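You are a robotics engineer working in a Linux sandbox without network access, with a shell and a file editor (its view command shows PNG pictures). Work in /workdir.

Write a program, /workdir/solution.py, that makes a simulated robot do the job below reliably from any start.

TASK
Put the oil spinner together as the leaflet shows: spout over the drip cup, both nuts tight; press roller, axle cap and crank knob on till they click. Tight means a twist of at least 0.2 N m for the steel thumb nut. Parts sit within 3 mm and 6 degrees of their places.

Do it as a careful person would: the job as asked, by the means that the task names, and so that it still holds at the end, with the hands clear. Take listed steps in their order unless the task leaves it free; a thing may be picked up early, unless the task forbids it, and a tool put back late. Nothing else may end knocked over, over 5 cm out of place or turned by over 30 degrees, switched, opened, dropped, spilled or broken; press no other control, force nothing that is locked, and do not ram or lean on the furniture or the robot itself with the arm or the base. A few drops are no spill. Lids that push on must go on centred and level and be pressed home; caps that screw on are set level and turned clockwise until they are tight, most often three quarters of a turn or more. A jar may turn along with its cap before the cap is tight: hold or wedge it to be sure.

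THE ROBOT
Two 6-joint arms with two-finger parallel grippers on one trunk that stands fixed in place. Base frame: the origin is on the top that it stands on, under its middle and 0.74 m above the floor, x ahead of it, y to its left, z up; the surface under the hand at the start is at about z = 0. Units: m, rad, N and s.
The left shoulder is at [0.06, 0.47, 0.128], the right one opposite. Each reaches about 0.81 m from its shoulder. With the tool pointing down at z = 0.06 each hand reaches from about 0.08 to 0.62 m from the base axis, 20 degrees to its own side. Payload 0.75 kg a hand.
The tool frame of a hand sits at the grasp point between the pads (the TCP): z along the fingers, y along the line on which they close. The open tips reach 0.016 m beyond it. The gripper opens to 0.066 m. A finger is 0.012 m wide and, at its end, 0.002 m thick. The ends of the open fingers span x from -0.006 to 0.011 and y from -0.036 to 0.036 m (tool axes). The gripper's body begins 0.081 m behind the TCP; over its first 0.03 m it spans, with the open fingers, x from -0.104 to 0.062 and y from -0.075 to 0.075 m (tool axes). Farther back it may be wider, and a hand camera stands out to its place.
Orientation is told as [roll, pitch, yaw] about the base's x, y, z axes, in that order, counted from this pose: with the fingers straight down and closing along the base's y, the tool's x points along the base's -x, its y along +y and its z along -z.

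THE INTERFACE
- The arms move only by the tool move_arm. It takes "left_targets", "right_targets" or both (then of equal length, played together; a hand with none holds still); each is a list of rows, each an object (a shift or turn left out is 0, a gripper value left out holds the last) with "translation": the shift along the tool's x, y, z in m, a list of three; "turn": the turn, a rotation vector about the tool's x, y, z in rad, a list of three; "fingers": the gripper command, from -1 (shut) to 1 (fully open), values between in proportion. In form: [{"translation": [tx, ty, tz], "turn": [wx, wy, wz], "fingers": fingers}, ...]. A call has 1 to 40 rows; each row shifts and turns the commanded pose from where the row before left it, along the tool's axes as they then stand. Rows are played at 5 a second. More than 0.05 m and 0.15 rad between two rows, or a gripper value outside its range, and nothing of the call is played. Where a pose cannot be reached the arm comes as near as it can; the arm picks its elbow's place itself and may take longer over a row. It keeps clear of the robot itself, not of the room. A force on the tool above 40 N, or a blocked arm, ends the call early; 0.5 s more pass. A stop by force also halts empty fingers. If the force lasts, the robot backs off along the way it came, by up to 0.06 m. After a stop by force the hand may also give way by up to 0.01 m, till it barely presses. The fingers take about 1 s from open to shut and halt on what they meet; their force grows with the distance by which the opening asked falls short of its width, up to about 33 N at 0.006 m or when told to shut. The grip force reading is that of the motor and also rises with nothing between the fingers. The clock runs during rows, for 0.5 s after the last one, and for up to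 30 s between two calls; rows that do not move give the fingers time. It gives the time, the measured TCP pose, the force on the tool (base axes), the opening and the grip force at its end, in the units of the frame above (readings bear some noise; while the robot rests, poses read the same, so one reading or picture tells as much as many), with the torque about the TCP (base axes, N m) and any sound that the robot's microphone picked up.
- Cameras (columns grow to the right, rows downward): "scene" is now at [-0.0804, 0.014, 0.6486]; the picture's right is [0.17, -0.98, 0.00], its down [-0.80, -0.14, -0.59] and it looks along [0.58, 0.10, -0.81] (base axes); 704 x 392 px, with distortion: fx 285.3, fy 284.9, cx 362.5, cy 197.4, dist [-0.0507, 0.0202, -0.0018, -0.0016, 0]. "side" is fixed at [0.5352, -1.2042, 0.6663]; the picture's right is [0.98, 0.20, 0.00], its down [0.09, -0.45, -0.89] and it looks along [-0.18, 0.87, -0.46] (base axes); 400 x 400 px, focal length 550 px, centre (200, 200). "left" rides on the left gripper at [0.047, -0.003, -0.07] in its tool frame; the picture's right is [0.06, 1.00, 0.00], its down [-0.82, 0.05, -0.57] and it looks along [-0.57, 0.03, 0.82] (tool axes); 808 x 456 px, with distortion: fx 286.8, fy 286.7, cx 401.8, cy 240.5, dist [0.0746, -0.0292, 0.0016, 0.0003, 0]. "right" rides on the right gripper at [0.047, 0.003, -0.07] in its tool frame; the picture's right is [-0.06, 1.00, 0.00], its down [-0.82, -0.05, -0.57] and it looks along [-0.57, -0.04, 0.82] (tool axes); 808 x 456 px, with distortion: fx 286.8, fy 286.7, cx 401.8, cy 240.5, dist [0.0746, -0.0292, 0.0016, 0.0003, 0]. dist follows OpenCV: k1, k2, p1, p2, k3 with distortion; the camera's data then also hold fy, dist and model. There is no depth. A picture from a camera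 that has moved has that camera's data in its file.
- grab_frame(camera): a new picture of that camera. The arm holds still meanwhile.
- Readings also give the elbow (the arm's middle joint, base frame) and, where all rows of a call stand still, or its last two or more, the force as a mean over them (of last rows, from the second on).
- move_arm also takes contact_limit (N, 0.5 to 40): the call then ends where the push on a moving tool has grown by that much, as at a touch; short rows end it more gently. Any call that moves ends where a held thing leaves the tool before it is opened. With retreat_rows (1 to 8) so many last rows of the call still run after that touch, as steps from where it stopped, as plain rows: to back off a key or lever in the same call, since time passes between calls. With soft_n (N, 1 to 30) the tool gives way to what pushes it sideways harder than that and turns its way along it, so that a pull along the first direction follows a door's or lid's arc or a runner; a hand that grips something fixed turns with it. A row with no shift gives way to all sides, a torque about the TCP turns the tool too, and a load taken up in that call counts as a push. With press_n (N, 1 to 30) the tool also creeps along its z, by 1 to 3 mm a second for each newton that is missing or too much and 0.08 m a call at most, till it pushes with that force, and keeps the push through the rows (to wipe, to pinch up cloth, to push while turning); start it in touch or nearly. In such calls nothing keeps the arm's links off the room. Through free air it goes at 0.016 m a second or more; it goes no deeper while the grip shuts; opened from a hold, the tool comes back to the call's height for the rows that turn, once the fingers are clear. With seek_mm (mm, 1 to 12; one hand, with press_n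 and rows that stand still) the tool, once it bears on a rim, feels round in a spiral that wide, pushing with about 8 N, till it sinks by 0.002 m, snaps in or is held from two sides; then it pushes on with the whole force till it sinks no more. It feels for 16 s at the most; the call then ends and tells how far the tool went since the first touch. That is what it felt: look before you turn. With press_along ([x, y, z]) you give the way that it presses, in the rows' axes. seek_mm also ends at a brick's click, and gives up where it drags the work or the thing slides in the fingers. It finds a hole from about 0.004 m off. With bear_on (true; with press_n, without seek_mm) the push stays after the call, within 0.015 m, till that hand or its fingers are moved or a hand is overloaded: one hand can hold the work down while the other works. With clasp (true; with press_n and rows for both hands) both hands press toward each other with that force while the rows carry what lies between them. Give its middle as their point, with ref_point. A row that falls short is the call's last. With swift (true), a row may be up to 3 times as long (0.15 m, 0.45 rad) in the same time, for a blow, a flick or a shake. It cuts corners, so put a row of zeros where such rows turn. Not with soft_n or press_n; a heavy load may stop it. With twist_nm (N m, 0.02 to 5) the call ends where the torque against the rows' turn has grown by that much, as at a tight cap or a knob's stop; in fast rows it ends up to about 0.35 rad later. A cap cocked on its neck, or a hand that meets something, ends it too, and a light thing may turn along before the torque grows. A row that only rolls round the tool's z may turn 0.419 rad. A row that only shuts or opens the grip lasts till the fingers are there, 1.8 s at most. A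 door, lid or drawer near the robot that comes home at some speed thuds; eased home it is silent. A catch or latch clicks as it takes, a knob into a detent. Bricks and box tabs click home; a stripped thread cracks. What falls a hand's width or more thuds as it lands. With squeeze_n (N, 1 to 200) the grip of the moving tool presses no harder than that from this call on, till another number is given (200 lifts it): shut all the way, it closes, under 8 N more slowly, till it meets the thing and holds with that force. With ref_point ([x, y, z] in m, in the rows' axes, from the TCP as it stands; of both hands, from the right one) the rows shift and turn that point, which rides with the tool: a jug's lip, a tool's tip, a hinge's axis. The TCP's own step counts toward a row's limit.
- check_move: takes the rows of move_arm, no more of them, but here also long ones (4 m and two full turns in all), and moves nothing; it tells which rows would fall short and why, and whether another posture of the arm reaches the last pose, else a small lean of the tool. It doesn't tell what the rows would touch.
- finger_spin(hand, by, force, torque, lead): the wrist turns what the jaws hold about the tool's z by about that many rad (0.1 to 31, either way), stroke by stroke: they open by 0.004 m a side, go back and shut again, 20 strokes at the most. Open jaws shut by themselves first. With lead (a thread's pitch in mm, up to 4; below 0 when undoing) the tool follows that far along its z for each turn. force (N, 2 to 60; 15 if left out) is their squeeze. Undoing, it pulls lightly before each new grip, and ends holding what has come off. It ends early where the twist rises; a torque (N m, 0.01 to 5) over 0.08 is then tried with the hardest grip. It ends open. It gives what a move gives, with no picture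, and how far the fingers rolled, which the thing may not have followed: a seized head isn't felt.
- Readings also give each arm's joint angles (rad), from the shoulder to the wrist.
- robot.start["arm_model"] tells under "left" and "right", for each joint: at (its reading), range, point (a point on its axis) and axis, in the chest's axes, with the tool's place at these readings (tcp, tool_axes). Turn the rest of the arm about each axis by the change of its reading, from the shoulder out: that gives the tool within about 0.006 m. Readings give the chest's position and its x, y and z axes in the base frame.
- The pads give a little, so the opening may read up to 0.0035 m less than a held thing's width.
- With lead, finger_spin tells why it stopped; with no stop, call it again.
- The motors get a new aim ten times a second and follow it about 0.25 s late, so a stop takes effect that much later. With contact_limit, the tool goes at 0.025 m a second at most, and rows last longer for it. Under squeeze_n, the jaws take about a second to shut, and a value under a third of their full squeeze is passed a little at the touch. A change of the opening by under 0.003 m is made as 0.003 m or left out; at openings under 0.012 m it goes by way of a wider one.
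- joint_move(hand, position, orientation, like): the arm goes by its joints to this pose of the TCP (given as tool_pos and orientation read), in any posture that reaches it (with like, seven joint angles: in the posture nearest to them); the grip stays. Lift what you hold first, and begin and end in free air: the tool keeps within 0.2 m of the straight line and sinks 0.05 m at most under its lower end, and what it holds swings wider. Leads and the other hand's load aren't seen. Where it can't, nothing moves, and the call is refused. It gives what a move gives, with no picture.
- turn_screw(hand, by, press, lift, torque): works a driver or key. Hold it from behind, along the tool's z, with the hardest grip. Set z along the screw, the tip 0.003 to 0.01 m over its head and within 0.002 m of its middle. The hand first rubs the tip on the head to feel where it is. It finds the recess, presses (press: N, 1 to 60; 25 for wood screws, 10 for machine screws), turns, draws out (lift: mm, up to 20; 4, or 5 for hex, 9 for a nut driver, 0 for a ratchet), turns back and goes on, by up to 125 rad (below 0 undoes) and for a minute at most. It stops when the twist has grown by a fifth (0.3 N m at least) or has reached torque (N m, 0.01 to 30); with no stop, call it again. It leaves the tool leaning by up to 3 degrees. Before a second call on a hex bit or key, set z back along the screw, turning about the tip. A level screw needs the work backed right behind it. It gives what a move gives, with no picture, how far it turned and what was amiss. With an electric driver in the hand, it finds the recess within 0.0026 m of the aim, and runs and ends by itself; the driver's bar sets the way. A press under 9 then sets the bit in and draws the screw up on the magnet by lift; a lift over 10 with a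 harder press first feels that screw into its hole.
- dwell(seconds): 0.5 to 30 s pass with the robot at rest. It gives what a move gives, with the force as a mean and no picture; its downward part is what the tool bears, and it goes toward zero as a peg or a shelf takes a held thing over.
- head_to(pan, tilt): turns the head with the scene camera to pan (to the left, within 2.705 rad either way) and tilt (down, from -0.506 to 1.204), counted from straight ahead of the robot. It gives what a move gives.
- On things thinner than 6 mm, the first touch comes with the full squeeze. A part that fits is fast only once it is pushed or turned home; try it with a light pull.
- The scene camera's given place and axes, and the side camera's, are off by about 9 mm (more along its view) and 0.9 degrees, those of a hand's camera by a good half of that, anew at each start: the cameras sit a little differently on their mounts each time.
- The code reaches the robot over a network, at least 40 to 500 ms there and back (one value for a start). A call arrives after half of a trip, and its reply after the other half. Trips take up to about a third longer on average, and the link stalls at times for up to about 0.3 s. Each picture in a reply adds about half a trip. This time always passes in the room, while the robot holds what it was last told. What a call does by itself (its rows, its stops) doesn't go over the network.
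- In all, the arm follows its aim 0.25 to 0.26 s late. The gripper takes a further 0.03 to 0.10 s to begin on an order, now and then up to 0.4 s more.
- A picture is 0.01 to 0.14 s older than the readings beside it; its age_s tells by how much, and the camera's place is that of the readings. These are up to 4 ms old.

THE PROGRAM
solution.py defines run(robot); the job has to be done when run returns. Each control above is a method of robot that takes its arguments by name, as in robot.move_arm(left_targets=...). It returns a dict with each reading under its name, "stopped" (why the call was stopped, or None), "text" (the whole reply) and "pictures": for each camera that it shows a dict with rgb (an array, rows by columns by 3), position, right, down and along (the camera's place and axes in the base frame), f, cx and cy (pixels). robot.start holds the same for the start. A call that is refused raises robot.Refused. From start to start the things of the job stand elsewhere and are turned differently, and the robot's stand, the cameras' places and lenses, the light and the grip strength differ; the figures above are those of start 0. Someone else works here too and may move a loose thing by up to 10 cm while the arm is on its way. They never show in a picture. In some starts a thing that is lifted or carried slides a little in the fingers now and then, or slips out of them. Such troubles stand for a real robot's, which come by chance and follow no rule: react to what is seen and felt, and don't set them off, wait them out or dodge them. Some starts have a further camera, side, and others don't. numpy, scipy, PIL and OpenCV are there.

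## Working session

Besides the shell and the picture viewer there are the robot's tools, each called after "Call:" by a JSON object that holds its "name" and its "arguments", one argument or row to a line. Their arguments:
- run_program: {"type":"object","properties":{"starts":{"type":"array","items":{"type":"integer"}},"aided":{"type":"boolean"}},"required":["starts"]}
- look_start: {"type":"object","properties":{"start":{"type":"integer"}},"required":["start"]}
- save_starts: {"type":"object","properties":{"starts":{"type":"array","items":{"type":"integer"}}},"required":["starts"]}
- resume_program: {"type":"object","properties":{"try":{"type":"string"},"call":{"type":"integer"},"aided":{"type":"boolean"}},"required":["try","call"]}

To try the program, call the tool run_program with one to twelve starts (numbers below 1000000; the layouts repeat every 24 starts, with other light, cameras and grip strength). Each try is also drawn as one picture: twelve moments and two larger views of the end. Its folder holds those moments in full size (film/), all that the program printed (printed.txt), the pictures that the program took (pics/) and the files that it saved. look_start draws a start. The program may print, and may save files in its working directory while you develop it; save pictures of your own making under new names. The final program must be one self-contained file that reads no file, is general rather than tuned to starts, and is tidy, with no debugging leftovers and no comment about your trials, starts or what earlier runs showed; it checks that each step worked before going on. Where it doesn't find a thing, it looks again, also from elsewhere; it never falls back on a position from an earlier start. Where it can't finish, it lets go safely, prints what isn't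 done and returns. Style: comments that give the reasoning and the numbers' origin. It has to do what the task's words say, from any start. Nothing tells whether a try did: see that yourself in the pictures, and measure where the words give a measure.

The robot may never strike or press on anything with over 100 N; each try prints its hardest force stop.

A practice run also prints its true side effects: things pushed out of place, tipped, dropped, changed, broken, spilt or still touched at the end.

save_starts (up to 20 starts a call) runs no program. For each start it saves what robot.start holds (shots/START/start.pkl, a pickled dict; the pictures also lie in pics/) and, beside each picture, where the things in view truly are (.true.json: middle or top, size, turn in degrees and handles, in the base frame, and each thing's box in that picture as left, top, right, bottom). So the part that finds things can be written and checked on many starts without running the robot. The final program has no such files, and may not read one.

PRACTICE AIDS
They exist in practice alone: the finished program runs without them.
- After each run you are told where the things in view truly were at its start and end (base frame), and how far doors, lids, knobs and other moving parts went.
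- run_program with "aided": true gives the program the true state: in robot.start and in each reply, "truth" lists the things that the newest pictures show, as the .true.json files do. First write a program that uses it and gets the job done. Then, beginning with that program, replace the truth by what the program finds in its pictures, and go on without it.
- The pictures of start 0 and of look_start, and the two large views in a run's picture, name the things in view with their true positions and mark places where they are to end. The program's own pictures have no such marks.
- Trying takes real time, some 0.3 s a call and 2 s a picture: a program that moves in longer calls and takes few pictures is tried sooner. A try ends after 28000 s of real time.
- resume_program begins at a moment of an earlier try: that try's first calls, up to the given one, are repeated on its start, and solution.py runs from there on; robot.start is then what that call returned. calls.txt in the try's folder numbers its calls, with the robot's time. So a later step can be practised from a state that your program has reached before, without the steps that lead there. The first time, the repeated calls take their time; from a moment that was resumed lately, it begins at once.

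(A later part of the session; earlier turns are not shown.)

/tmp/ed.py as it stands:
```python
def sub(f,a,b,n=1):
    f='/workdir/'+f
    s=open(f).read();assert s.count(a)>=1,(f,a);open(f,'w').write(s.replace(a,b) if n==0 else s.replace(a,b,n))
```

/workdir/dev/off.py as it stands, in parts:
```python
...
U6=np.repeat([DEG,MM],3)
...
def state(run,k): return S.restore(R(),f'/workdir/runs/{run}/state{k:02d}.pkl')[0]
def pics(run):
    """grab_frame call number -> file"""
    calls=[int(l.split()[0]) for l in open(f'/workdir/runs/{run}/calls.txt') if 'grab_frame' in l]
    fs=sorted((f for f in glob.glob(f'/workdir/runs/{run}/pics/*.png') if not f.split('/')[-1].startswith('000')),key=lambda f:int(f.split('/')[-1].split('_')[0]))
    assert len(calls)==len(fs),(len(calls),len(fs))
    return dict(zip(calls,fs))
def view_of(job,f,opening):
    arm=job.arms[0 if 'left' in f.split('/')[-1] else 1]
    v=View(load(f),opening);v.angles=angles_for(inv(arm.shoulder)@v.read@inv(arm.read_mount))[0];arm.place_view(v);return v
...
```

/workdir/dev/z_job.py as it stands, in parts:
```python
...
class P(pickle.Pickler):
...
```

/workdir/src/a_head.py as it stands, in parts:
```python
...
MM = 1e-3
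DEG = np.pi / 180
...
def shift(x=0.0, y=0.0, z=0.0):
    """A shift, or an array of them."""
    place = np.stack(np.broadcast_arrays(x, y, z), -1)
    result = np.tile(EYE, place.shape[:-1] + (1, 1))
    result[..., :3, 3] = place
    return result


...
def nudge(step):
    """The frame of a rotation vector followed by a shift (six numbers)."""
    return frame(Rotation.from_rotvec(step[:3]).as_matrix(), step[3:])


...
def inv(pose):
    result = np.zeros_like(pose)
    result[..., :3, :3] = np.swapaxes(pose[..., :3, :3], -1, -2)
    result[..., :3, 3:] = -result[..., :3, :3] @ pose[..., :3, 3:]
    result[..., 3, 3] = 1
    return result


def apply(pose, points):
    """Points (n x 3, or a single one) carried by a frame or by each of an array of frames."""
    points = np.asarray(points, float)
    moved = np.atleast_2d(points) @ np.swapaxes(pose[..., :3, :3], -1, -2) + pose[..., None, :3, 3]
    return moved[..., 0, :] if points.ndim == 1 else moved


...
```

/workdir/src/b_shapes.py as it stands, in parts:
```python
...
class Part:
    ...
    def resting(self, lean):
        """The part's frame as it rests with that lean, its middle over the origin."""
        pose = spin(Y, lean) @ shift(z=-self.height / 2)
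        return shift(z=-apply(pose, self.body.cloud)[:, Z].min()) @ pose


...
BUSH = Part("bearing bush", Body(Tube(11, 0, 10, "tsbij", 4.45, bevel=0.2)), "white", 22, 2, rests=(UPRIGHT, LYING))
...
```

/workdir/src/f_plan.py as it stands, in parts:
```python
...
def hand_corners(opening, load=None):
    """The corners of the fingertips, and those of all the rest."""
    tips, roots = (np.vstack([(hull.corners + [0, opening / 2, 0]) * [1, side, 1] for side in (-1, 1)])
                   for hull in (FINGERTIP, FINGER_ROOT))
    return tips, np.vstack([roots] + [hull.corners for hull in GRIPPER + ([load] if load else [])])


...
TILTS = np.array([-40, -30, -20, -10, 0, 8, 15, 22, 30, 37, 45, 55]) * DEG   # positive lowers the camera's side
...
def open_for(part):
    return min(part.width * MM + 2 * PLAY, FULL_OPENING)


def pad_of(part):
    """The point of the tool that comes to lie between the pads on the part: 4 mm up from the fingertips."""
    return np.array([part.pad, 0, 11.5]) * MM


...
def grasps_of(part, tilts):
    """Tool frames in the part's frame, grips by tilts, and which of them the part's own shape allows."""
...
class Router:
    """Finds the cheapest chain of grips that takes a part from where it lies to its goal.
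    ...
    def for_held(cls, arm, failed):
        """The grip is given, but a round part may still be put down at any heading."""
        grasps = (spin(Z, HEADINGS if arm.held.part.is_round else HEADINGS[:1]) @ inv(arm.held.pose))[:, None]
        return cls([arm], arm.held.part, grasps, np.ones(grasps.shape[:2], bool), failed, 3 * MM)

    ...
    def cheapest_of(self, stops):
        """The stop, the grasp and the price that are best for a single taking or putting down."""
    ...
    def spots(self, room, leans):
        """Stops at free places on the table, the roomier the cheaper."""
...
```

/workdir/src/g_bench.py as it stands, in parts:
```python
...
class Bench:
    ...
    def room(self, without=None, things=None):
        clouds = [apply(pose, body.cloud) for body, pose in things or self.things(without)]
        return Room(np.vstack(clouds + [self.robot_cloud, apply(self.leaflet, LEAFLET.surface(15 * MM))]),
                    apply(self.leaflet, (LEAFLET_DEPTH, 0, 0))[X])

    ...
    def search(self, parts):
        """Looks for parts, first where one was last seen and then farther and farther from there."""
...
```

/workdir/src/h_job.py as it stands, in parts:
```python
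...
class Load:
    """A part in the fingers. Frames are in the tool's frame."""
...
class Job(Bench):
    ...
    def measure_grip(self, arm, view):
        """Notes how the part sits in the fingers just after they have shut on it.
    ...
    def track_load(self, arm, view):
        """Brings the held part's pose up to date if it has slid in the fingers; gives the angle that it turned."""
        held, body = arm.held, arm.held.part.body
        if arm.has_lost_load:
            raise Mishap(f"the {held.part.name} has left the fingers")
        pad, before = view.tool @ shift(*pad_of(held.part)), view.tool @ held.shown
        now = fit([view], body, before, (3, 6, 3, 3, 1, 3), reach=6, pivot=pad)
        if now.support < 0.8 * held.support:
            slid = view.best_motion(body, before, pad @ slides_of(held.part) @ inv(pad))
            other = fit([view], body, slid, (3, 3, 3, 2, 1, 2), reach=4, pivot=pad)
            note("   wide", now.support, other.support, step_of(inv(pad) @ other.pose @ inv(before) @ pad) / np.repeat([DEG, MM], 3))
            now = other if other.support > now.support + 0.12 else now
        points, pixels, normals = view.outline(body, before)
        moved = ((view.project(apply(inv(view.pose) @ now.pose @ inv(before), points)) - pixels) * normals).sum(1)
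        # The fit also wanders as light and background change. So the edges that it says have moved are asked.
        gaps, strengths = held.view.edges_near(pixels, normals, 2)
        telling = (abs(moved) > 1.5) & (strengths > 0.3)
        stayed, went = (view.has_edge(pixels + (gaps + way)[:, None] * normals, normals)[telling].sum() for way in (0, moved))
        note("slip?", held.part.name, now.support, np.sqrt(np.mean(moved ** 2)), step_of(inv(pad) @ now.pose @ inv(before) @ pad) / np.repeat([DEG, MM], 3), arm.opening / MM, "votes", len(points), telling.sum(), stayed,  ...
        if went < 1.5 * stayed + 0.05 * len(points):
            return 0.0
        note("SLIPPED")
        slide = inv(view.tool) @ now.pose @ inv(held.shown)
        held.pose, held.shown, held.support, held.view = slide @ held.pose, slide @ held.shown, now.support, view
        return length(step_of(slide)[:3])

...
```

```bash
cd /workdir && cat src/g_bench.py
```

```text
# ---------------------------------------------------------------- the bench

# How far off the arms may be, from the robot's description: the shoulder's frame, the joints' zeros, the camera.
ERROR_SPREAD = np.repeat([0.3 * DEG, 4 * MM, 2.5 * DEG, 2.5 * DEG, 0.6 * DEG, 5 * MM], 3)
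SIGHT = unit(np.array([-0.36, 0, 0.93]))    # tool frame: the middle of what the open fingers leave in view
CALIBRATION_VIEWS = 8

# Places (x, y) that the left hand looks at to see its half of the table, and then to see behind things.
LOOKOUTS = [(0.5, 0.05), (0.52, 0.33), (0.32, 0.3), (0.1, 0.2)]
FURTHER_LOOKOUTS = [(0.2, 0.02), (0.4, 0.18), (0.6, 0.22), (0.45, 0.48), (0.26, 0.46), (0.1, 0.33)]


def whitener(weight, turn, place):
    """Scales a pose's error to unit size, given a fit's weight and what no picture can better."""
    floor = np.diag(np.repeat([turn, place], 3) ** 2)
    return np.linalg.cholesky(np.linalg.inv(np.linalg.inv(weight + np.eye(6)) + floor)).T


class Bench:
    """The robot at its table, and what is known of the things on it."""

    def __init__(self, robot):
        self.link = Link(robot)
        self.arms = [Arm(self.link, side) for side in ("left", "right")]
        self.base = self.leaflet = None
        self.head = None    # where the head's camera truly is, once the survey is over
        self.loose, self.fitted = [], []
        self.last_seen = np.array([0.3, 0.0, 0.0])    # where a search for a lost part begins
        self.tumbled = False                          # whether a part may have fallen over
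        self.random = np.random.default_rng(0)
        self.robot_cloud = ROBOT.surface(12 * MM)

    def things(self, without=None):
        """Bodies and poses (room) of all that is on the table."""
        return ([(BASE, self.base)] + [(t.part.body, self.base @ t.pose) for t in self.fitted if t is not without]
                + [(t.part.body, t.pose) for t in self.loose if t is not without])

    def assembly(self, without=None):
        """The base and what is fitted to it, as one body."""
        return BASE.joined([(thing.part.body, thing.pose) for thing in self.fitted if thing is not without])

    def around(self, thing=None):
        """All that could hide the thing, as one body."""
        return Body().joined(self.things(thing) + [(LEAFLET, self.leaflet), (ROBOT, EYE)])

    def room(self, without=None, things=None):
        clouds = [apply(pose, body.cloud) for body, pose in things or self.things(without)]
        return Room(np.vstack(clouds + [self.robot_cloud, apply(self.leaflet, LEAFLET.surface(15 * MM))]),
                    apply(self.leaflet, (LEAFLET_DEPTH, 0, 0))[X])

    # ------------------------------------------------------------ getting about

    def home(self, arm):
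        """Joint angles at which the arm is out of the other's way and hides nothing from the head."""
        return arm.solve(arm.root @ shift(0.2, 0, 0.19) @ DOWNWARD)[0]

    def travel(self, arm, goal, opening=None):
        """Takes the hand, and what it holds, to the joint angles by a free way; the other arm makes room first."""
        for other in self.arms:
            if other is not arm and abs(other.angles - self.home(other)).max() > 10 * DEG:
                self.follow_way(other, self.home(other))
        self.follow_way(arm, goal, opening)

    def approach(self, arm, goal, lift, opening=None):
        """Takes the hand to a place straight above the goal."""
        self.travel(arm, arm.solve(shift(z=lift) @ goal)[0], opening)
        arm.errand = goal, lift

    def go_home(self):
        for arm in self.arms:
            self.follow_way(arm, self.home(arm))

    def follow_way(self, arm, goal, opening=None):
        if arm.adrift:
            with suppress(Mishap):    # it is refused near the robot itself; the guess will do to get away
                arm.take_aim()
        load = arm.held and Hull.round_load(arm.held.part, arm.held.pose)
        stations = self.room().way(arm, goal, max(arm.opening, opening or 0), load)
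        if stations is None:
            raise Mishap(f"no free way for the {arm.side} hand")
        if len(stations) > 1:
            arm.drive(arm.swept(stations, 0.7 if load else 1.0), opening=opening)

    def viewpoints(self, arm, point, distances, height=0.0):
        """Free joint angles from which the hand's camera has the point in the clear, and the camera's places."""
        bearing = np.arctan2(*(point - arm.root[:3, 3])[1::-1])
        heading, tilt, roll, distance = grid(bearing + span(-120, 120, 20) * DEG, span(-30, 45, 15) * DEG,
                                             span(-30, 30, 15) * DEG, distances)
        hands = spin(Z, heading) @ spin(Y, -tilt) @ spin(X, roll) @ DOWNWARD
        eyes = point - distance[:, None] * (hands[:, :3, :3] @ SIGHT)
        hands[:, :3, 3] = eyes - hands[:, :3, :3] @ arm.mount[:3, 3]
        angles, spare = arm.solve(hands)
        usable = (spare > 10 * MM) & (abs(angles[:, 3]) < 1.0) & (hands[:, Z, 3] > height)
        gaps, heights = self.room().gap(arm, angles[usable], FULL_OPENING)
        usable[usable] = (gaps > FAR_ENOUGH - MM) & (heights > 50 * MM)
        return angles[usable], eyes[usable]

    # ------------------------------------------------------------ the arms' errors

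    def sight_fingers(self, arm):
        """Where the fingers are, seen from the hand's camera; this tells how the camera sits on the hand."""
        view = arm.look()
        view.pose, view.mount = arm.mount, None
        fingers = Body(*[Wire(*edge) for side in (-1, 1) for edge in finger_edges(view.opening, side)])
        roll, x, y, z = grid(span(-2, 2, 1) * DEG, *[span(-9, 9, 1.5) * MM] * 3)
        light = view.tones[..., 0]
        outlines = np.maximum(light, 0.7 * np.median(light[:150]))    # blots out the edges within the dark fingers
        pose = view.best_motion(fingers, EYE, shift(x, y, z) @ spin(Z, roll), image=outlines, blur=1.5)
        found = fit([view], fingers, pose, (2, 2, 2, 10, 10, 10), reach=6, pivot=EYE)
        return [(inv(view.pose) @ found.pose, whitener(found.weight, 0.05 * DEG, 0.15 * MM))] * int(found.support > 0.6)

    def sight_base(self, view, doubt):
        """The base as the view shows it, when the camera may point wrong by doubt (degrees)."""
        green = view.tones[..., 2] - 1.5 * view.tones[..., 1]
        pitch, yaw, roll = grid(*[span(-doubt, doubt, 0.8) * DEG] * 2, span(-doubt / 2, doubt / 2, 2) * DEG)
        motions = view.pose @ spin(X, pitch) @ spin(Y, yaw) @ spin(Z, roll) @ inv(view.pose)
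        return fit([view], BASE, view.best_motion(BASE, self.base, motions, image=green, blur=2), (5, 5, 5, 30, 30, 30), reach=12)

    def calibrate(self):
        """Measures both arms' errors and the base's place by looking at the base from many postures."""
        fingers, sights, views = {arm: [] for arm in self.arms}, {arm: [] for arm in self.arms}, []
        for arm in self.arms:
            for opening in (45 * MM, 25 * MM, FULL_OPENING):
                arm.grip(opening)
                fingers[arm] += self.sight_fingers(arm)
                self.solve_errors(fingers, sights)
        for arm in self.arms:
            # High enough to clear the posts (168 mm) even with the errors still unknown.
            angles, _ = self.viewpoints(arm, apply(self.base, (0, -0.03, 0.04)), (0.27, 0.36), height=0.22)
            chosen = [angles[length(angles - angles.mean(0)).argmin()]]
            while len(chosen) < CALIBRATION_VIEWS + 4:    # unlike postures, and some to spare
                chosen.append(angles[length((angles[:, None] - chosen) * [2, 2, 1.5, 1, 1, 0.5]).min(1).argmax()])
            spare = chosen[CALIBRATION_VIEWS:]
            for goal in chosen[:1] + sorted(chosen[1:CALIBRATION_VIEWS], key=lambda goal: goal[5]) + spare:
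                if len(sights[arm]) < CALIBRATION_VIEWS:
                    self.travel(arm, goal)
                    view = arm.look()
                    found = self.sight_base(view, (12, 7, 4)[min(len(sights[arm]), 2)])
                    note("sight", arm.side, found.support, found.count, step_of(inv(self.base) @ found.pose) / np.repeat([DEG, MM], 3))
                    if found.support > 0.5 and found.count > 100:
                        sights[arm].append((view.angles, inv(view.pose) @ found.pose, whitener(found.weight, 0.07 * DEG, 0.4 * MM)))
                        self.solve_errors(fingers, sights)
                    views.append((arm, view))
            if len(sights[arm]) < CALIBRATION_VIEWS - 3:
                raise Mishap(f"the {arm.side} hand's camera does not make out the base")
        if self.solve_errors(fingers, sights) > 1.6:    # twice the usual
            raise Mishap("the sights of the base do not agree")
        for arm, view in views:
            arm.place_view(view)
        return [view for _, view in views]

    def solve_errors(self, fingers, sights):
        """The arms' errors and the base's place on the table that explain all sights best; gives the misfit."""
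        def misfit(values):
            base = shift(*values[:2]) @ spin(Z, values[2])
            result = [(values[:3] - start[:3]) / [0.1, 0.1, 0.3]]
            for arm, errors in zip(self.arms, values[3:].reshape(2, -1)):
                arm.set_errors(errors)
                result += [errors / ERROR_SPREAD] + [scale @ step_of(arm.mount @ seen) for seen, scale in fingers[arm]]
                if sights[arm]:
                    angles, seen, scale = map(np.array, zip(*sights[arm]))
                    stray = step_of(about(-base[:3, 3], arm.pose_at(angles) @ arm.mount @ seen @ inv(base)))
                    result.append((scale @ stray[..., None]).ravel())
            return np.concatenate(result)

        start = np.r_[self.base[:2, 3], yaw_of(self.base), self.arms[0].errors, self.arms[1].errors]
        values = least_squares(misfit, start, loss="soft_l1", f_scale=2, x_scale=0.01, max_nfev=30).x
        self.base = shift(*values[:2]) @ spin(Z, values[2])
        note("solve", np.sqrt(np.mean(misfit(values) ** 2)))
        return np.sqrt(np.mean(np.minimum(misfit(values) ** 2, 16)))    # a single bad sight is outvoted

    # ------------------------------------------------------------ keeping track of the base

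    def track_base(self, views, screen, least=2 * MM):
        """Follows the base, which slides if a hand pushes it; gives whether the views make it out.

        Only the base's own edges count, as the parts on it have play. One close view places it to about a
        millimetre, which is no better than it is known; so a change of less than least is let be.
        """
        others, spread = screen.joined(self.things()[1:]), (0.01, 0.01, 0.5, 2, 2, 0.5)
        found = fit(views, BASE, self.base, spread, others, reach=4)
        if found.support < 0.5 and found.count > 100:
            x, y, yaw = grid(*[span(-10, 10, 1.5) * MM] * 2, span(-4, 4, 1) * DEG)
            pose = views[0].best_motion(BASE, self.base, about(self.base[:3, 3], shift(x, y) @ spin(Z, yaw)), others)
            other = fit(views, BASE, pose, spread, others, reach=4)
            note("   wide base", found.support, other.support)
            found = other if other.support > found.support + 0.15 else found
        seen = found.support > 0.4 and found.support * found.count > 55
        posts = [(-POST * MM, 0, 0), (POST * MM, 0, 0)]
        moved = length(apply(flattened(found.pose), posts) - apply(self.base, posts)).max()
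        note("base", found.support, found.count, step_of(inv(self.base) @ found.pose)[2:] / [DEG, MM, MM, MM], moved / MM)
        if seen and moved > least:
            note("BASE MOVED", moved / MM)
            self.base = flattened(found.pose)
        return seen

    def spot_base(self):
        """Follows the base with the head's camera if it is far from where it was; gives whether it is."""
        scene = View(self.link.picture("scene"))
        scene.pose = self.head
        here = fit([scene], self.assembly(), self.base, (0.1, 0.1, 0.5, 1.5, 1.5, 1), reach=2)
        there = here if here.support > 0.55 else find_base(scene, self.assembly())
        note("spot", here.support, there.support)
        moved = there.support > max(here.support + 0.15, 0.3)
        self.base = flattened(there.pose) if moved else self.base
        return moved

    def follow_base(self):
        """Makes sure where the base is: roughly with the head's camera, finely with those of the empty hands."""
        self.spot_base()
        views = [view for arm in self.arms for view in self.look_at(arm, apply(self.base, (0, -0.04, 0)), 0.23)]
        if views:
            self.track_base(views, Body(), 0.8 * MM)

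    # ------------------------------------------------------------ looking for things

    def look_at(self, arm, point, height=0.13):
        """Views (one, or none) of a point from as nearly above as may be, with the hand over the tallest part."""
        angles, eyes = self.viewpoints(arm, point, (max(0.3, height + 0.14),), height)
        if not len(angles):
            return []
        price = -2 * unit(eyes - point)[:, Z] + 0.15 * length(angles - arm.angles) + 0.2 * length(angles[:, 3::2])
        self.travel(arm, angles[price.argmin()], FULL_OPENING)
        return [arm.look()]

    def lookouts(self, places):
        return [(arm, np.array([x, side * y, 0])) for arm, side in zip(self.arms[::-1], (-1, 1)) for x, y in places]

    def take_in(self, parts, views):
        """Adds those of the parts that the views show to the loose things; gives the others."""
        known, missing = self.things() + [(LEAFLET, self.leaflet), (ROBOT, EYE)], list(parts)
        for thing in find(parts, views, known, Body().joined(known[-2:-1]), self.tumbled):
            note("found", thing.part.name, thing.merit, thing.middle, thing.lean)
            self.loose.append(thing)
            missing.remove(thing.part)
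            if thing.part in (BAR, WHEEL, ROLLER, CAP) and thing.lean == UPRIGHT:    # marks that show from above
                orient(thing, nearest_views(views, thing.middle, 3), self.around(thing))
        return missing

    def survey(self, parts):
        """Finds the base and the leaflet with the head's camera, then the arms' errors, then the parts."""
        for arm in self.arms if self.base is None else []:    # at the start the hands are high above everything
            arm.take_aim()
            arm.drive(arm.swept([arm.angles, self.home(arm)]))
        for pan, tilt in ((0.0, 0.95), (0.3, 0.8), (-0.3, 0.8), (0.0, 1.15)):
            self.link.call("head_to", pan=pan, tilt=tilt)
            scene = View(self.link.picture("scene"))
            found = find_base(scene, BASE)
            if found.support > 0.45:
                break
        else:
            raise Mishap("the spinner's base is nowhere to be seen")
        self.base, self.leaflet, self.loose = flattened(found.pose), find_leaflet(scene), []
        views = self.calibrate()
        leaflet = self.base @ inv(flattened(found.pose)) @ self.leaflet
        self.leaflet = fit(nearest_views(views, leaflet[:3, 3], 6), LEAFLET, leaflet,
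                           (0.01, 0.01, 3, 15, 15, 0.01), Body().joined(self.things()), reach=12).pose
        for arm, point in self.lookouts(LOOKOUTS):
            views += self.look_at(arm, point)
        self.take_in(parts, views)
        self.head = self.base @ inv(found.pose) @ scene.pose

    def look_round(self, point):
        """Views of a point from five unlike sides, with the hands above anything that may lie on the spinner."""
        places = [(arm, angles, unit(eye - point)) for arm in self.arms
                  for angles, eye in zip(*self.viewpoints(arm, point, (0.28, 0.36), 0.23))]
        if not places:
            return []
        sides = np.array([side for _, _, side in places]) + self.random.normal(0, 0.05, (len(places), 3))
        chosen = [sides[:, Z].argmax()]
        while len(chosen) < 5:
            chosen.append((length(sides[:, None] - sides[chosen]).min(1) * sides[:, Z]).argmax())
        views = []
        for arm, angles, _ in sorted((places[k] for k in chosen), key=lambda place: (place[0].side, place[1][5])):
            self.travel(arm, angles, FULL_OPENING)
            views.append(arm.look())
        return views

    def search(self, parts):
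        """Looks for parts, first where one was last seen and then farther and farther from there."""
        near, parts = self.last_seen, list(parts)
        views = self.look_round(np.r_[near[:2], 0.05]) if self.tumbled else []
        dump("hunt", views, parts, near, self.things(), self.leaflet)
        for part in list(parts) if views else []:
            thing = find_fallen(part, views, self.things(), near)
            if thing:
                note("fallen", part.name, thing.merit, thing.middle, lean_of(thing.pose) / DEG, thing.askew)
                self.loose.append(thing)
                parts.remove(part)
        nearest = min(self.arms, key=lambda arm: length(arm.root[:3, 3] - near))
        places = sorted(self.lookouts(LOOKOUTS + FURTHER_LOOKOUTS), key=lambda place: length(place[1] - near))
        for arm, point in [(nearest, near * (1, 1, 0))] + places:
            views = self.look_at(arm, point) if parts else []
            parts = self.take_in(parts, views) if views else parts
        self.tumbled |= bool(parts)

    def look_closely(self, thing, mark, turns, others):
        """A view from where a mark on the thing would show best, over the turns that it may have."""
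        turns, choices = turns[::len(turns) // 12 + 1], []
        for arm in self.arms:
            angles, eyes = self.viewpoints(arm, thing.middle, np.array([0.14, 0.18, 0.23]) + thing.part.radius)
            for k in self.random.permutation(len(eyes))[:160]:
                seen = len(mark_outlines(thing, mark, turns, eyes[k], 500, others)[0]) / length(eyes[k] - thing.middle)
                choices.append((seen / (1 + 0.04 * length(angles[k] - arm.angles) + 0.1 * abs(angles[k, 3])), arm, angles[k]))
        if not choices:
            raise Mishap(f"no hand gets a view of the {thing.part.name}")
        _, arm, angles = max(choices, key=lambda choice: choice[0])
        self.travel(arm, angles, FULL_OPENING)
        return arm.look()

    def inspect(self, thing):
        """Looks at the thing from one side after another until it is plain which way it faces."""
        views, turns = [], thing.part.turns
        for _ in range(5):
            views.append(self.look_closely(thing, thing.part.mark, turns, self.around(thing)))
            self.measure(thing, views[-1])
            turns = orient(thing, views, self.around(thing))
            if thing.oriented:
                return
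        raise Mishap(f"cannot tell which way the {thing.part.name} faces")

    def measure(self, thing, view):
        """Corrects a loose thing's place from a near view, or forgets it if it is no longer there."""
        others = self.around(thing)
        if len(view.outline(thing.part.body, thing.pose, others)[0]) > 30:
            seen = weigh(view, thing, others, 8)
            note("measure", thing.part.name, seen.merit, (seen.middle - thing.middle) / MM)
            show(view, [(thing.part.body, seen.pose)])
            # The farther off the best fit lies, the likelier it is one to a shadow.
            if seen.merit < CONVINCING * (0.7 + length(seen.middle - thing.middle) / (10 * MM)):
                self.loose.remove(thing)
                self.last_seen = thing.middle
                raise Mishap(f"the {thing.part.name} is no longer where it was")
            thing.pose = seen.pose
            if thing.part.mark is HOLE: note("   hole", hole_votes(view, thing, others))
            if thing.oriented and thing.part.mark is HOLE and np.diff(hole_votes(view, thing, others)) > 0.6:
                thing.pose = thing.pose @ thing.part.turns[1]
                raise Mishap(f"the {thing.part.name} lies the other way round")
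```

```bash
cd /workdir && cat > /tmp/t1.py <<'E'
exec(open('/workdir/dev/off.py').read())
job=state('039_start5',0)
arm=job.arms[1]
g=grasps_of(BUSH,TILTS)[0][0,6]
pad=shift(*pad_of(BUSH))
for sl in ([0,0,0,0,0,0],[0.01,3.98,0.01,0.78,0.14,-1.94]):
  for sl2 in ([0,0,0,0,0,0],[-0.44,8.85,0.21,-0.47,-0.03,0.88]):
    pose=pad@nudge(np.array(sl2)*U6)@nudge(np.array(sl)*U6)@inv(pad)@inv(g)
    arm.held=Load(BUSH,pose)
    r=Router.for_held(arm,[])
    st=r.spots(job.room(),BUSH.rests)
    tools=BUSH.resting(0)@r.grasps[:,0]
    print([apply(tools,c)[...,Z].min()/MM for c in hand_corners(open_for(BUSH))],len(st),r.cheapest_of(st)[2])
E
python /tmp/t1.py
```

```text
[np.float64(1.9999999999999982), np.float64(45.16387677515428)] 390 0.37523138644369475
[np.float64(1.555352854480843), np.float64(40.570533709164536)] 390 0.7040649625479836
[np.float64(-0.0002008782224172112), np.float64(41.49983463826097)] 390 0.47525245471086297
[np.float64(-0.4277261844640931), np.float64(36.494901294045036)] 390 0.7624214763883337
```

```bash
cd /workdir && tail -22 runs/039_start5/calls.txt | cut -c1-200; grep -n "no place" -B12 solution.py | head -40
```

```text
66 128.0 s grab_frame
67 130.9 s move_arm
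68 131.1 s grab_frame
69 146.0 s move_arm
70 149.2 s move_arm
71 149.4 s grab_frame
72 151.5 s move_arm
73 151.7 s grab_frame
74 153.2 s move_arm
75 153.4 s grab_frame
76 155.5 s move_arm
77 160.3 s move_arm
78 160.5 s grab_frame
79 162.5 s move_arm
80 162.7 s grab_frame
81 164.0 s move_arm
82 165.1 s move_arm
83 166.8 s move_arm
84 168.3 s move_arm
85 169.7 s move_arm
86 169.9 s grab_frame
87 171.6 s move_arm
2004-    def let_go(self, arm):
2005-        arm.grip(open_for(arm.held.part))
2006-        arm.held, arm.moves = None, 0
2007-        arm.withdraw()
2008-
2009-    def set_down(self, arm, target=None):
2010-        """Puts the held part on the table, at the target or wherever it suits."""
2011-        part, router = arm.held.part, Router.for_held(arm, self.failed)
2012-        stop, grasp, price = router.cheapest_of([router.stop(target, self.room())] if target is not None else [])
2013-        if not np.isfinite(price):
2014-            stop, grasp, price = router.cheapest_of(router.spots(self.room(), part.rests))
2015-        if not np.isfinite(price):
2016:            raise Mishap(f"no place to put the {part.name} down")
```

```bash
cd /workdir && cat > /tmp/t1.py <<'E'
exec(open('/workdir/dev/off.py').read())
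run='039_start5'
job=state(run,0);P=pics(run)
arm=job.arms[1]
g=grasps_of(BUSH,TILTS)[0][0,6]
arm.held=Load(BUSH,inv(g))
job.measure_grip(arm,view_of(job,P[75],0.0207))
for c in (78,80,86):
    print(job.track_load(arm,view_of(job,P[c],0.0207))/DEG)
    print(arm.held.pose)
    r=Router.for_held(arm,[])
    st=r.spots(job.room(),BUSH.rests)
    tools=BUSH.resting(0)@r.grasps[:,0]
    print([apply(tools,c)[...,Z].min()/MM for c in hand_corners(open_for(BUSH))],len(st),r.cheapest_of(st)[2])
E
python /tmp/t1.py; cat /tmp/log.txt
```

```text
4.078348722918594
[[-0.95 -0.   -0.32  0.01]
 [-0.    1.   -0.    0.  ]
 [ 0.32 -0.   -0.95  0.02]
 [ 0.    0.    0.    1.  ]]
[np.float64(-0.8330743845415683), np.float64(40.62628243927925)] 390 0.4741339653303355
0.0
[[-0.95 -0.   -0.32  0.01]
 [-0.    1.   -0.    0.  ]
 [ 0.32 -0.   -0.95  0.02]
 [ 0.    0.    0.    1.  ]]
[np.float64(-0.8330743845415683), np.float64(40.62628243927925)] 390 0.4741339653303355
8.376210787106304
[[-0.89 -0.   -0.46  0.01]
 [-0.    1.   -0.01  0.  ]
 [ 0.46 -0.01 -0.89  0.02]
 [ 0.    0.    0.    1.  ]]
[np.float64(-1.0109366320103785), np.float64(36.1650923871576)] 390 0.7496077766339309
grip bearing bush 0.71 111 [ 0.   -0.13 -0.01 -1.89  0.01 -0.21] free 0.78 [ 0.38 -1.82 -0.09  0.53 -0.03 -1.5 ]
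      [v0068_000]
slip? bearing bush 0.71 1.24 [-0.15  4.08  0.06  0.83  0.12 -2.06] 65.90 votes 113 26 10 23
SLIPPED
slip? bearing bush 0.71 0.22 [-0.42 -0.61  0.12 -0.09 -0.03  0.19] 65.90 votes 106 0 0 0
slip? bearing bush 0.63 3.14 [-0.36  8.37  0.17 -0.62 -0.04  1.15] 65.90 votes 106 68 0 50
SLIPPED
```

```bash
cd /workdir && cat > dev/slips.py <<'E'
import sys,re,glob
for f in sorted(sum((glob.glob(p+'/log.txt') for p in sys.argv[1:]),[])):
    L=open(f).read().split('\n');blocked=False
    for i,l in enumerate(L):
        if l.startswith('grip '): blocked=False;first=True
        if l.startswith(('BLOCKED','in ')): blocked=True
        if l.startswith('SLIPPED'):
            T=[x for x in L[max(i-6,0):i] if 'inhand' in x]
            T2=[x for x in L[i:i+14] if 'inhand' in x]
            g=lambda t:re.search(r'tilt \S+',t).group(0)+' '+t[t.index('inhand err')+10:]
            print(f.split('/')[1],'B' if blocked else ' ',L[i-1][6:],'|',g(T[-1]) if T else '','|',g(T2[0]) if T2 else '')
E
python dev/slips.py runs/03[1-9]_start* | cut -c1-220
```

```text
031_start10   drum 0.95 2.65 [ 1.13  0.03  0.04 -0.04 -0.06  0.04] 2.40 votes 145 92 6 92 | tilt 2  [ -0.82 -11.94  -2.11] | tilt 2  [ -0.41 -12.21  -1.74]
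031_start10   lid 0.56 13.84 [-0.23  0.52  0.09  2.41  0.01  5.99] 28.20 votes 208 137 12 87 | tilt 1  [-0.02 -0.8  -7.07] | tilt 1  [ 0.01 -0.91 -0.61]
031_start10   bridge bar 0.83 13.01 [-0.35  5.63  0.18  1.06  0.02  4.45] 35.70 votes 217 143 24 90 | tilt 6  [ 0.87  0.41 -7.09] | tilt 6  [-1.16  0.46 -0.34]
031_start10   thumb nut 0.80 2.22 [-0.11 -2.03  0.06  0.5  -0.04  0.44] 24.50 votes 163 91 3 83 | tilt 2  [-0.73  2.95 -1.02] | tilt 2  [-0.9   2.96 -0.28]
031_start11   drum 0.78 2.01 [-1.13 -0.05 -0.12 -0.13 -0.08 -0.11] 2.10 votes 204 83 2 80 | tilt 2  [-12.77   1.34  -1.54] | tilt 1  [-12.38   1.37  -0.04]
031_start11   bridge bar 0.82 9.76 [-0.24  3.97  0.11  1.56  0.02  3.87] 35.50 votes 239 165 9 106 | tilt 4  [ 0.02  2.5  -4.65] | tilt 4  [-0.02  2.1   0.84]
031_start11   thumb nut 0.77 1.94 [-0.02  1.3  -0.   -0.07  0.02  1.83] 24.10 votes 126 54 3 51 | tilt 1  [-0.41  1.89 -0.39] | tilt 1  [-0.75  1.82  1.43]
031_start25   drum 0.89 2.46 [ 0.87 -0.05  0.79 -0.14  0.01  0.13] 3.20 votes 194 107 12 107 | tilt 1  [-12.51   0.47  -2.  ] | tilt 0  [-12.47   1.64  -0.93]
031_start25 B drive roller 0.84 3.19 [-0.42  8.87  0.35  0.5  -0.04 -1.21] 20.40 votes 99 55 3 48 | tilt 9  [ 0.3  -1.22 -0.34] | tilt 1  [ 0.69 -3.18 -0.93]
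031_start25   drive roller 0.90 1.46 [ 0.26  3.28 -0.07 -0.19  0.03  0.13] 21.00 votes 98 14 0 14 | tilt 0  [0.08 0.5  0.19] | tilt 0  [0.11 0.37 0.18]
031_start5   drum 0.56 1.10 [0.37 0.28 0.47 0.47 0.13 0.34] 2.30 votes 148 17 0 17 | tilt 2  [ -6.08 -13.14  -0.15] | tilt 3  [ -5.53 -13.21  -0.34]
031_start5   lid 0.56 19.91 [ -1.3  -21.38  -0.25  -0.66   0.03   0.27] 28.90 votes 194 120 18 72 | tilt 23  [ 0.35 -2.93 -0.59] | tilt 2  [ 1.41  0.68 -0.32]
031_start5 B bridge bar 0.85 0.95 [-0.03  0.7  -0.12  0.28 -0.02 -0.85] 35.50 votes 204 33 3 30 | tilt 1  [-2.45  2.23 -0.06] | 
031_start5 B crank knob 0.59 3.10 [-0.76  0.42  1.06 -0.74  0.14 -1.73] 16.40 votes 89 67 15 44 | tilt 13  [-0.33 -1.01  1.05] | tilt 18  [ 0.24 -0.82  0.09]
031_start5 B crank knob 0.46 1.09 [ 0.72  2.12 -0.72  0.3   0.23 -1.77] 16.40 votes 88 16 0 14 | tilt 18  [ 0.24 -0.82  0.09] | tilt 25  [ 1.11 -1.71  0.44]
031_start5 B crank knob 0.63 1.44 [-0.39  9.77  0.28  0.3  -0.23 -0.69] 16.40 votes 90 19 6 14 | tilt 25  [ 1.11 -1.71  0.44] | tilt 102  [-1.42  0.06 -3.6 ]
031_start5 B crank knob 0.80 5.58 [ 0.01  8.12 -0.16  0.98  0.    6.05] 16.40 votes 90 62 10 43 | tilt 102  [-1.42  0.06 -3.6 ] | 
031_start6   bearing bush 0.67 0.85 [ 0.15  4.04 -0.04  0.63  0.12 -1.63] 20.60 votes 106 12 0 12 | tilt 0  [ 0.55  1.05 -0.54] | tilt 4  [ 1.11  0.83 -2.27]
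031_start6 B bearing bush 0.74 8.17 [-0.31 26.49  0.33 -1.46 -0.4   1.78] 20.60 votes 111 78 12 38 | tilt 25  [ 0.6   0.23 -0.76] | tilt 1  [-0.44 -0.68 -0.85]
031_start6   drum 0.96 2.27 [-1.1  -0.01  0.11  0.14  0.06 -0.19] 2.30 votes 149 90 3 90 | tilt 2  [-13.32  -1.13  -0.96] | tilt 1  [-12.4   -0.66   0.05]
031_start6 B crank knob 0.71 1.68 [-0.46  4.22  0.84  0.09  0.28 -1.38] 16.50 votes 103 22 4 14 | tilt 5  [ 0.06 -1.06  0.75] | tilt 2  [0.12 1.2  0.59]
031_start7   drum 0.97 2.27 [ 1.01 -0.09 -0.21  0.17  0.01 -0.17] 2.20 votes 159 88 3 88 | tilt 1  [11.19 -0.06 -1.43] | tilt 1  [11.5  -0.52 -0.42]
031_start7   bridge bar 0.82 7.58 [ 0.18  3.07  0.09 -0.05 -0.02  2.57] 35.50 votes 224 124 3 98 | tilt 4  [ 0.73  0.36 -3.42] | tilt 4  [-0.33 -0.73  0.21]
031_start7   drive roller 0.79 1.32 [ 1.    3.04 -0.23 -0.01  0.22 -0.25] 21.00 votes 94 15 0 15 | tilt 1  [1.68 0.35 0.04] | tilt 1  [ 1.87  1.51 -0.25]
031_start7   crank knob 0.59 4.23 [-0.39 -0.04  0.52  0.63 -0.1   3.21] 16.20 votes 105 50 3 33 | tilt 2  [ 2.32 -2.73 -1.61] | tilt 2  [ 1.74 -1.56  1.77]
031_start8   drum 0.89 1.87 [-0.98  0.02 -0.11 -0.05  0.06  0.28] 2.00 votes 181 82 1 82 | tilt 1  [-14.13   0.48  -1.81] | tilt 0  [-13.81  -0.5    0.34]
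031_start9   drum 0.94 2.08 [-0.88  0.07  0.23  0.02  0.06  0.01] 2.30 votes 200 105 2 101 | tilt 1  [-12.98  -1.89  -1.53] | tilt 1  [-13.3   -2.16  -0.44]
031_start9 B axle cap 0.75 1.03 [-0.41 -2.59  0.22  0.71 -0.04 -2.  ] 17.10 votes 60 17 0 17 | tilt 3  [-0.44  0.13  0.81] | 
036_start10 B bearing bush 0.38 26.21 [ 0.46 38.91 -0.88  4.44  0.05 10.17] 20.70 votes 105 98 15 34 | tilt 44  [-1.01 -0.86  0.52] | tilt 95  [5.24 5.63 7.01]
036_start10   drum 0.94 6.17 [ 1.06  0.1   0.32 -0.11 -0.16  4.48] 2.40 votes 143 113 15 94 | tilt 1  [ -0.09 -12.83  -6.83] | tilt 1  [  0.59 -12.88  -1.1 ]
036_start10   basket 0.76 1.52 [ 0.11 -0.04 -0.05  0.53 -0.01  1.05] 7.10 votes 269 107 5 104 | tilt 0  [-0.46 -0.72 -3.38] | tilt 0  [-0.35 -0.75 -2.22]
036_start11   drum 0.76 1.90 [-1.19 -0.06 -0.01 -0.04 -0.11 -0.35] 2.10 votes 203 80 0 77 | tilt 2  [-13.25   0.68  -1.38] | tilt 1  [-12.73   0.75  -0.16]
036_start11   drive roller 0.88 1.24 [-0.44 -2.19  0.23  0.46 -0.02 -0.38] 21.00 votes 100 14 1 7 | tilt 0  [ 0.14 -0.44  0.19] | 
036_start7   drum 0.98 6.27 [ 0.97  0.98  0.49 -0.04 -0.22  4.26] 2.20 votes 163 133 23 95 | tilt 1  [11.38 -0.92 -6.12] | tilt 1  [12.07  0.22 -0.65]
036_start7   basket 0.90 4.68 [ 0.17 -0.48 -0.    0.12  0.01  4.08] 7.00 votes 193 119 14 113 | tilt 1  [-0.7  -0.65 -6.04] | tilt 1  [-0.69 -0.52 -1.98]
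036_start7   drive roller 0.80 1.26 [ 1.22  2.96 -0.31 -0.02  0.2  -0.14] 21.00 votes 93 13 2 11 | tilt 1  [ 0.06  0.65 -0.39] | tilt 1  [ 0.22  1.76 -0.58]
036_start9   drum 0.95 1.07 [-0.25  0.06  0.21  0.16  0.04  0.06] 2.30 votes 203 29 0 28 | tilt 0  [-13.25  -1.83  -1.11] | 
038_start10 B drive roller 0.89 4.00 [ 0.78 -4.06 -0.6   1.41 -0.08 -0.48] 20.40 votes 104 69 4 67 | tilt 4  [-0.89  3.53 -1.54] | 
039_start0   drum 0.89 7.05 [-0.79 -2.52  0.8  -0.02  0.15  5.32] 2.10 votes 198 139 22 109 | tilt 2  [-10.49  -2.64  -6.02] | tilt 2  [-11.81  -1.45  -0.85]
039_start0   thumb nut 0.75 5.40 [ 0.41  1.37 -0.19  1.14  0.01  2.13] 24.20 votes 126 122 1 73 | tilt 1  [ 0.43  0.29 -1.85] | tilt 0  [0.46 1.98 0.21]
039_start0 B crank knob 0.68 1.21 [-0.32  1.23  0.41  0.01 -0.06 -1.04] 16.20 votes 105 17 3 11 | tilt 3  [-0.45 -0.94  0.4 ] | tilt 3  [ 0.05 -0.88 -0.15]
039_start1   drip cup 0.44 6.95 [-0.17  0.08 -0.01 -0.7   0.04 -4.41] 45.00 votes 227 163 32 104 | tilt 2  [-0.3  -0.65  4.98] | tilt 2  [-1.2  -0.46  0.51]
039_start1   drum 0.83 2.29 [ 0.81 -0.04  1.42  1.08 -0.03 -0.03] 3.20 votes 173 97 1 87 | tilt 1  [-13.54  -1.44  -1.81] | tilt 1  [-12.88  -0.42  -1.03]
039_start1 B crank knob 0.58 1.09 [ 0.05 -1.52 -0.1   0.47 -0.1  -1.6 ] 16.60 votes 112 23 5 19 | tilt 4  [-0.91  0.31  0.1 ] | 
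039_start2   drum 0.88 2.44 [ 1.01  0.05  0.49 -0.25 -0.05  0.25] 3.10 votes 191 99 13 97 | tilt 1  [-12.32   0.31  -0.98] | tilt 0  [-12.4    0.55   0.01]
039_start3   drum 0.92 3.87 [-1.25 -0.19  1.45 -0.26  0.05  0.2 ] 2.70 votes 78 33 1 28 | tilt 2  [-11.98   0.34   1.15] | 
039_start3   drum 0.82 6.77 [ 2.18 -0.58 -1.95  0.06 -0.06 -0.09] 2.70 votes 232 184 26 139 | tilt 3  [-14.27  -0.36  -3.4 ] | tilt 0  [-12.49  -1.06  -0.71]
039_start4   drum 0.93 2.64 [-0.87  0.86 -0.5  -0.47 -0.11  0.36] 2.10 votes 147 72 3 64 | tilt 2  [-12.33  -0.4   -0.95] | tilt 1  [-12.84  -0.85   0.22]
039_start4   spacer sleeve 0.60 1.28 [ 0.21  1.71  0.03 -1.12 -0.16  3.32] 16.50 votes 98 23 0 21 | tilt 0  [-0.26 -0.53 -1.24] | tilt 1  [-0.02 -1.04  2.64]
039_start4   thumb nut 0.78 1.19 [ 0.42  1.96 -0.01 -0.29 -0.07  1.49] 24.30 votes 131 23 1 20 | tilt 3  [ 0.02 -0.13 -0.59] | tilt 3  [ 0.31 -0.02  0.95]
039_start5   bearing bush 0.70 1.23 [ 0.01  3.98  0.01  0.78  0.14 -1.94] 20.70 votes 112 26 8 23 | tilt 0  [-0.6   1.32  0.64] | tilt 4  [ 0.24  2.14 -1.28]
039_start5 B bearing bush 0.61 3.30 [-0.44  8.85  0.21 -0.47 -0.03  0.88] 20.70 votes 106 69 0 53 | tilt 9  [-0.57  1.77 -0.88] | 
039_start6   drum 0.95 2.79 [-1.25  0.01 -0.06 -0.02  0.06  0.03] 2.30 votes 153 109 6 107 | tilt 2  [-13.8    0.15  -1.49] | tilt 0  [-13.52  -0.08  -0.34]
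039_start8   drum 0.87 1.72 [-0.68  0.15 -0.3  -0.23  0.1   0.6 ] 2.00 votes 184 83 3 80 | tilt 1  [-12.65   0.04  -1.98] | tilt 0  [-13.18  -1.22   0.16]
039_start8   axle cap 0.72 1.19 [-0.16  1.89  0.15  0.35  0.2   0.4 ] 16.80 votes 60 6 0 6 | tilt 0  [-0.91 -1.03  0.35] | tilt 0  [-0.61 -0.92  0.83]
```

```bash
cd /workdir && python - <<'E'
import sys; sys.path.insert(0,'/tmp')
from ed import sub
sub('src/h_job.py','''        if went < 1.5 * stayed + 0.05 * len(points):''','''        if telling.mean() < 0.3 or went < 1.5 * stayed + 0.05 * len(points):''')
E
awk '/==== step 13/{f=1} f' runs/039_start0/log.txt | grep -vE "^base|^spot|\[v[0-9]" | cut -c1-190 | head -120
```

```text
==== step 13 call 527 time 930.20 cpu 76.90
orient hand wheel [0.71] 0.32
wheel True [-0.    0.    1.37 -0.18  0.7  -0.74]
measure crank knob 0.73 [-0.08  0.37 -0.03]
   hole [ 0.   -0.48]
orient crank knob [0.] -0.48
chain crank knob 7.08 [('left', np.int64(11))]
move crank knob left True -35.00
measure crank knob 0.81 [ 0.55  0.36 -0.03]
   hole [0. 0.]
measure crank knob 0.79 [-0.18  0.04 -0.02]
   hole [0. 0.]
gripped crank knob 16.50 32.80
      T [-189.02   47.65    9.  ] tilt 90 yaw 83.00 [0.0, 0.018] B [0.325, 0.033] -88.00  inhand err [-0.11 -1.16  0.08]
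grip crank knob 0.76 107 [ 0.01 -0.05 -0.1  -0.47  0.06  0.21] free 0.82 [ 0.07 -1.15 -0.07  0.01  0.06  0.17]
      T [ 83.31  -4.89 220.  ] tilt 0 yaw 189.00 [0.202, 0.238] B [0.325, 0.033] -88.00  inhand err [-0.48 -0.81 -0.24]
slip? crank knob 0.66 0.37 [-0.08  1.01  0.1   0.04 -0.04 -0.31] 16.20 votes 105 0 0 0
orient hand wheel [0.26] 0.00
wheel True [ 0.   -0.   -6.4  -0.65  0.52  0.01]
   drift 0.55 162 [ 0.12 -0.14 -0.05]
   off [-0.18  0.27  5.69  2.74 -1.97 33.32]
      T [ 83.31  -4.89 220.  ] tilt 0 yaw 189.00 [0.202, 0.238] B [0.325, 0.033] -88.00  inhand err [-0.48 -0.81 -0.24]
      T [ 81.31  -4.82 207.  ] tilt 1 yaw 183.00 [0.189, 0.225] B [0.325, 0.033] -88.00  inhand err [-0.88 -1.05  0.23]
slip? crank knob 0.70 0.19 [ 0.16 -0.7  -0.2   0.12  0.02 -0.19] 16.20 votes 105 0 0 0
orient hand wheel [0.06] 0.01
wheel False [  0.   0. -15.   0.   0.   0.]
   drift 0.56 212 [ 0.33 -0.56 -0.37]
   off [ 0.23  0.47 -0.16  0.03 -1.65 19.96]
      settle 4 [-0.07 -0.01 -0.02  0.66  0.36  0.13] [-47.55 -55.62  63.78 -50.28  50.16  67.68] [ 0.34  0.37 -0.63 -0.02  0.33 -0.26] [4.2, -2.6, 0.2]
      settle 5 [-0.06  0.06 -0.05  0.62  0.36  0.12] [-47.57 -55.66  63.84 -50.25  50.07  67.69] [ 0.36  0.37 -0.63 -0.02  0.33 -0.26] [3.1, -3.7, 1.5]
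      settle 6 [-0.18  0.06 -0.11  0.01  0.29  0.83] [-47.55 -55.56  63.74 -50.1   50.07  67.58] [ 0.37  0.37 -0.63 -0.02  0.33 -0.26] [9.8, -9.2, 4.4]
settled 0.29 2.67
in -0.44 [-0.1  -1.24  0.61  2.44  1.01 13.56] [8.8, -7.1, 14.9]
BLOCKED
      T [ 80.38  -2.78 208.  ] tilt 3 yaw 186.00 [0.189, 0.226] B [0.325, 0.033] -88.00  inhand err [-0.42 -0.34  0.7 ]
slip? crank knob 0.69 1.09 [-0.08  0.9   0.14  0.02  0.04 -0.97] 16.20 votes 105 14 3 7
orient hand wheel [] 0.00
wheel False [0. 0. 0. 0. 0. 0.]
   drift 0.61 210 [ 0.23 -0.17 -0.28]
   off [-0.1   0.15  0.19 -0.17 -0.13 20.45]
settled 0.44 4.90
in -0.55 [ 0.3  -1.17  0.31  0.97  1.35 13.45] [7.1, -6.6, 13.1]
BLOCKED
      T [ 80.42  -1.78 207.  ] tilt 3 yaw 186.00 [0.188, 0.225] B [0.325, 0.033] -88.00  inhand err [ 0.03 -0.08  0.63]
slip? crank knob 0.71 1.10 [-0.25  1.29  0.34 -0.02 -0.02 -0.88] 16.20 votes 105 11 3 4
orient hand wheel [0.06] 0.00
wheel False [  0.    0.  -10.5   0.    0.    0. ]
   drift 0.62 202 [ 0.02 -0.19 -0.04]
   off [-0.22  0.15 -0.15  0.45  0.62 19.42]
settled 0.38 5.05
in -0.37 [-0.11 -1.18  0.1   2.75 -0.41 13.63] [9.0, -7.0, 14.5]
BLOCKED
      T [ 79.35  -3.75 208.  ] tilt 3 yaw 186.00 [0.189, 0.226] B [0.325, 0.033] -88.00  inhand err [-0.45 -0.94  0.4 ]
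slip? crank knob 0.68 1.21 [-0.32  1.23  0.41  0.01 -0.06 -1.04] 16.20 votes 105 17 3 11
SLIPPED
orient hand wheel [] 0.00
wheel False [0. 0. 0. 0. 0. 0.]
   drift 0.56 210 [ 0.13 -0.11 -0.49]
   off [ 0.57  1.33 -0.06 -2.7  -0.96 20.96]
settled 0.28 5.11
in 0.09 [ 0.21 -1.31  0.01  2.97  0.43 14.09] [8.7, -6.5, 14.5]
BLOCKED
      T [ 81.35  -3.82 207.  ] tilt 3 yaw 186.00 [0.189, 0.226] B [0.325, 0.033] -88.00  inhand err [ 0.05 -0.88 -0.15]
slip? crank knob 0.69 0.80 [ 0.11  1.98 -0.12  0.04  0.06 -0.56] 16.20 votes 108 5 5 0
orient hand wheel [0.03] 0.00
wheel False [  0.    0.  -10.5   0.    0.    0. ]
   drift 0.58 202 [0.14 0.29 0.19]
   off [ 0.19  0.4  -0.15  0.87 -1.38 20.06]
settled 0.39 5.25
in -0.12 [ 0.39 -0.91  0.13  1.19  1.36 13.88] [2.5, -2.4, 10.1]
BLOCKED
      T [ 80.38  -2.78 209.  ] tilt 3 yaw 186.00 [0.191, 0.228] B [0.325, 0.033] -88.00  inhand err [-0.53 -0.91 -0.27]
slip? crank knob 0.67 0.81 [ 0.07  1.94 -0.07  0.04  0.06 -0.57] 16.20 votes 108 6 6 1
orient hand wheel [0.07] 0.03
wheel False [ 0.  0. -9.  0.  0.  0.]
   drift 0.60 198 [0.2  0.53 0.2 ]
   off [ 0.14  0.02 -0.12  0.15 -0.09 22.35]
settled 0.37 2.96
in 0.06 [ 0.51 -0.79 -0.2  -0.19  0.48 14.06] [13.2, -12.9, 3.5]
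BLOCKED
      T [ 77.38  -2.68 210.  ] tilt 3 yaw 186.00 [0.192, 0.229] B [0.325, 0.033] -88.00  inhand err [-0.13 -1.22 -0.37]
slip? crank knob 0.69 0.80 [ 0.08  1.96 -0.08  0.03  0.06 -0.54] 16.20 votes 108 5 5 0
orient hand wheel [0.09] 0.06
wheel False [ 0.  0. -9.  0.  0.  0.]
   drift 0.62 208 [0.32 0.48 0.24]
   off [ 0.16  0.06 -0.15 -3.01 -0.5  23.49]
settled 0.65 4.19
in -0.02 [-0.1  -1.09  0.22 -0.6   0.6  13.98] [8.7, -5.6, 13.0]
BLOCKED
      T [ 77.38  -2.68 208.  ] tilt 3 yaw 186.00 [0.189, 0.226] B [0.325, 0.033] -88.00  inhand err [ 0.13 -1.58  0.25]
slip? crank knob 0.60 0.53 [ 0.15  1.04 -0.16  0.03  0.09 -0.41] 16.20 votes 108 0 0 0
orient hand wheel [0.09] 0.06
wheel False [  0.    0.  -13.5   0.    0.    0. ]
   drift 0.59 202 [0.23 0.24 0.48]
   off [-0.   -0.1  -0.26 -3.57 -0.6  20.92]
settled 0.59 4.75
in 0.11 [ 0.4  -1.19  0.41 -1.69  1.04 14.11] [3.9, -3.2, 10.9]
BLOCKED
      T [ 82.35  -3.85 210.  ] tilt 2 yaw 187.00 [0.191, 0.228] B [0.325, 0.033] -88.00  inhand err [-0.75 -1.53  0.21]
slip? crank knob 0.71 0.45 [ 0.06  2.28 -0.06 -0.14  0.05  0.22] 16.20 votes 108 0 0 0
orient hand wheel [0.09] 0.04
wheel False [ 0.   0.  -7.5  0.   0.   0. ]
   drift 0.54 194 [0.27 0.66 0.49]
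   off [ 0.27 -0.25 -0.09  1.86 -0.35 22.88]
settled 0.35 3.70
in -0.20 [ 0.34 -1.08  0.31  3.66 -0.26 13.8 ] [8.9, -7.0, 14.3]
BLOCKED
      T [ 82.31  -4.85 207.  ] tilt 3 yaw 187.00 [0.189, 0.226] B [0.325, 0.033] -88.00  inhand err [-0.21 -1.53 -0.46]
slip? crank knob 0.71 0.50 [ 0.15  2.38 -0.17 -0.13  0.08  0.14] 16.20 votes 108 0 0 0
orient hand wheel [] 0.00
wheel False [0. 0. 0. 0. 0. 0.]
   drift 0.56 201 [0.2  0.72 0.45]
   off [ 0.01  0.14  0.01  1.99 -1.95 20.35]
settled 0.28 4.93
in -0.12 [ 0.21 -0.92  0.3   2.5   0.08 13.88] [3.5, -2.5, 11.1]
BLOCKED
MISHAP the crank knob does not go onto its pin 
      T [ 269.85 -107.46   66.  ] tilt 4 yaw 205.00 [0.048, 0.085] B [0.325, 0.033] -88.00  inhand err [-0.7  -0.66 -0.4 ]
slip? crank knob 0.76 0.67 [ 0.1   3.75 -0.16 -0.02  0.01  0.48] 16.20 votes 108 0 0 0
measure crank knob 0.39 [ 0.05  0.02 -0.05]
```

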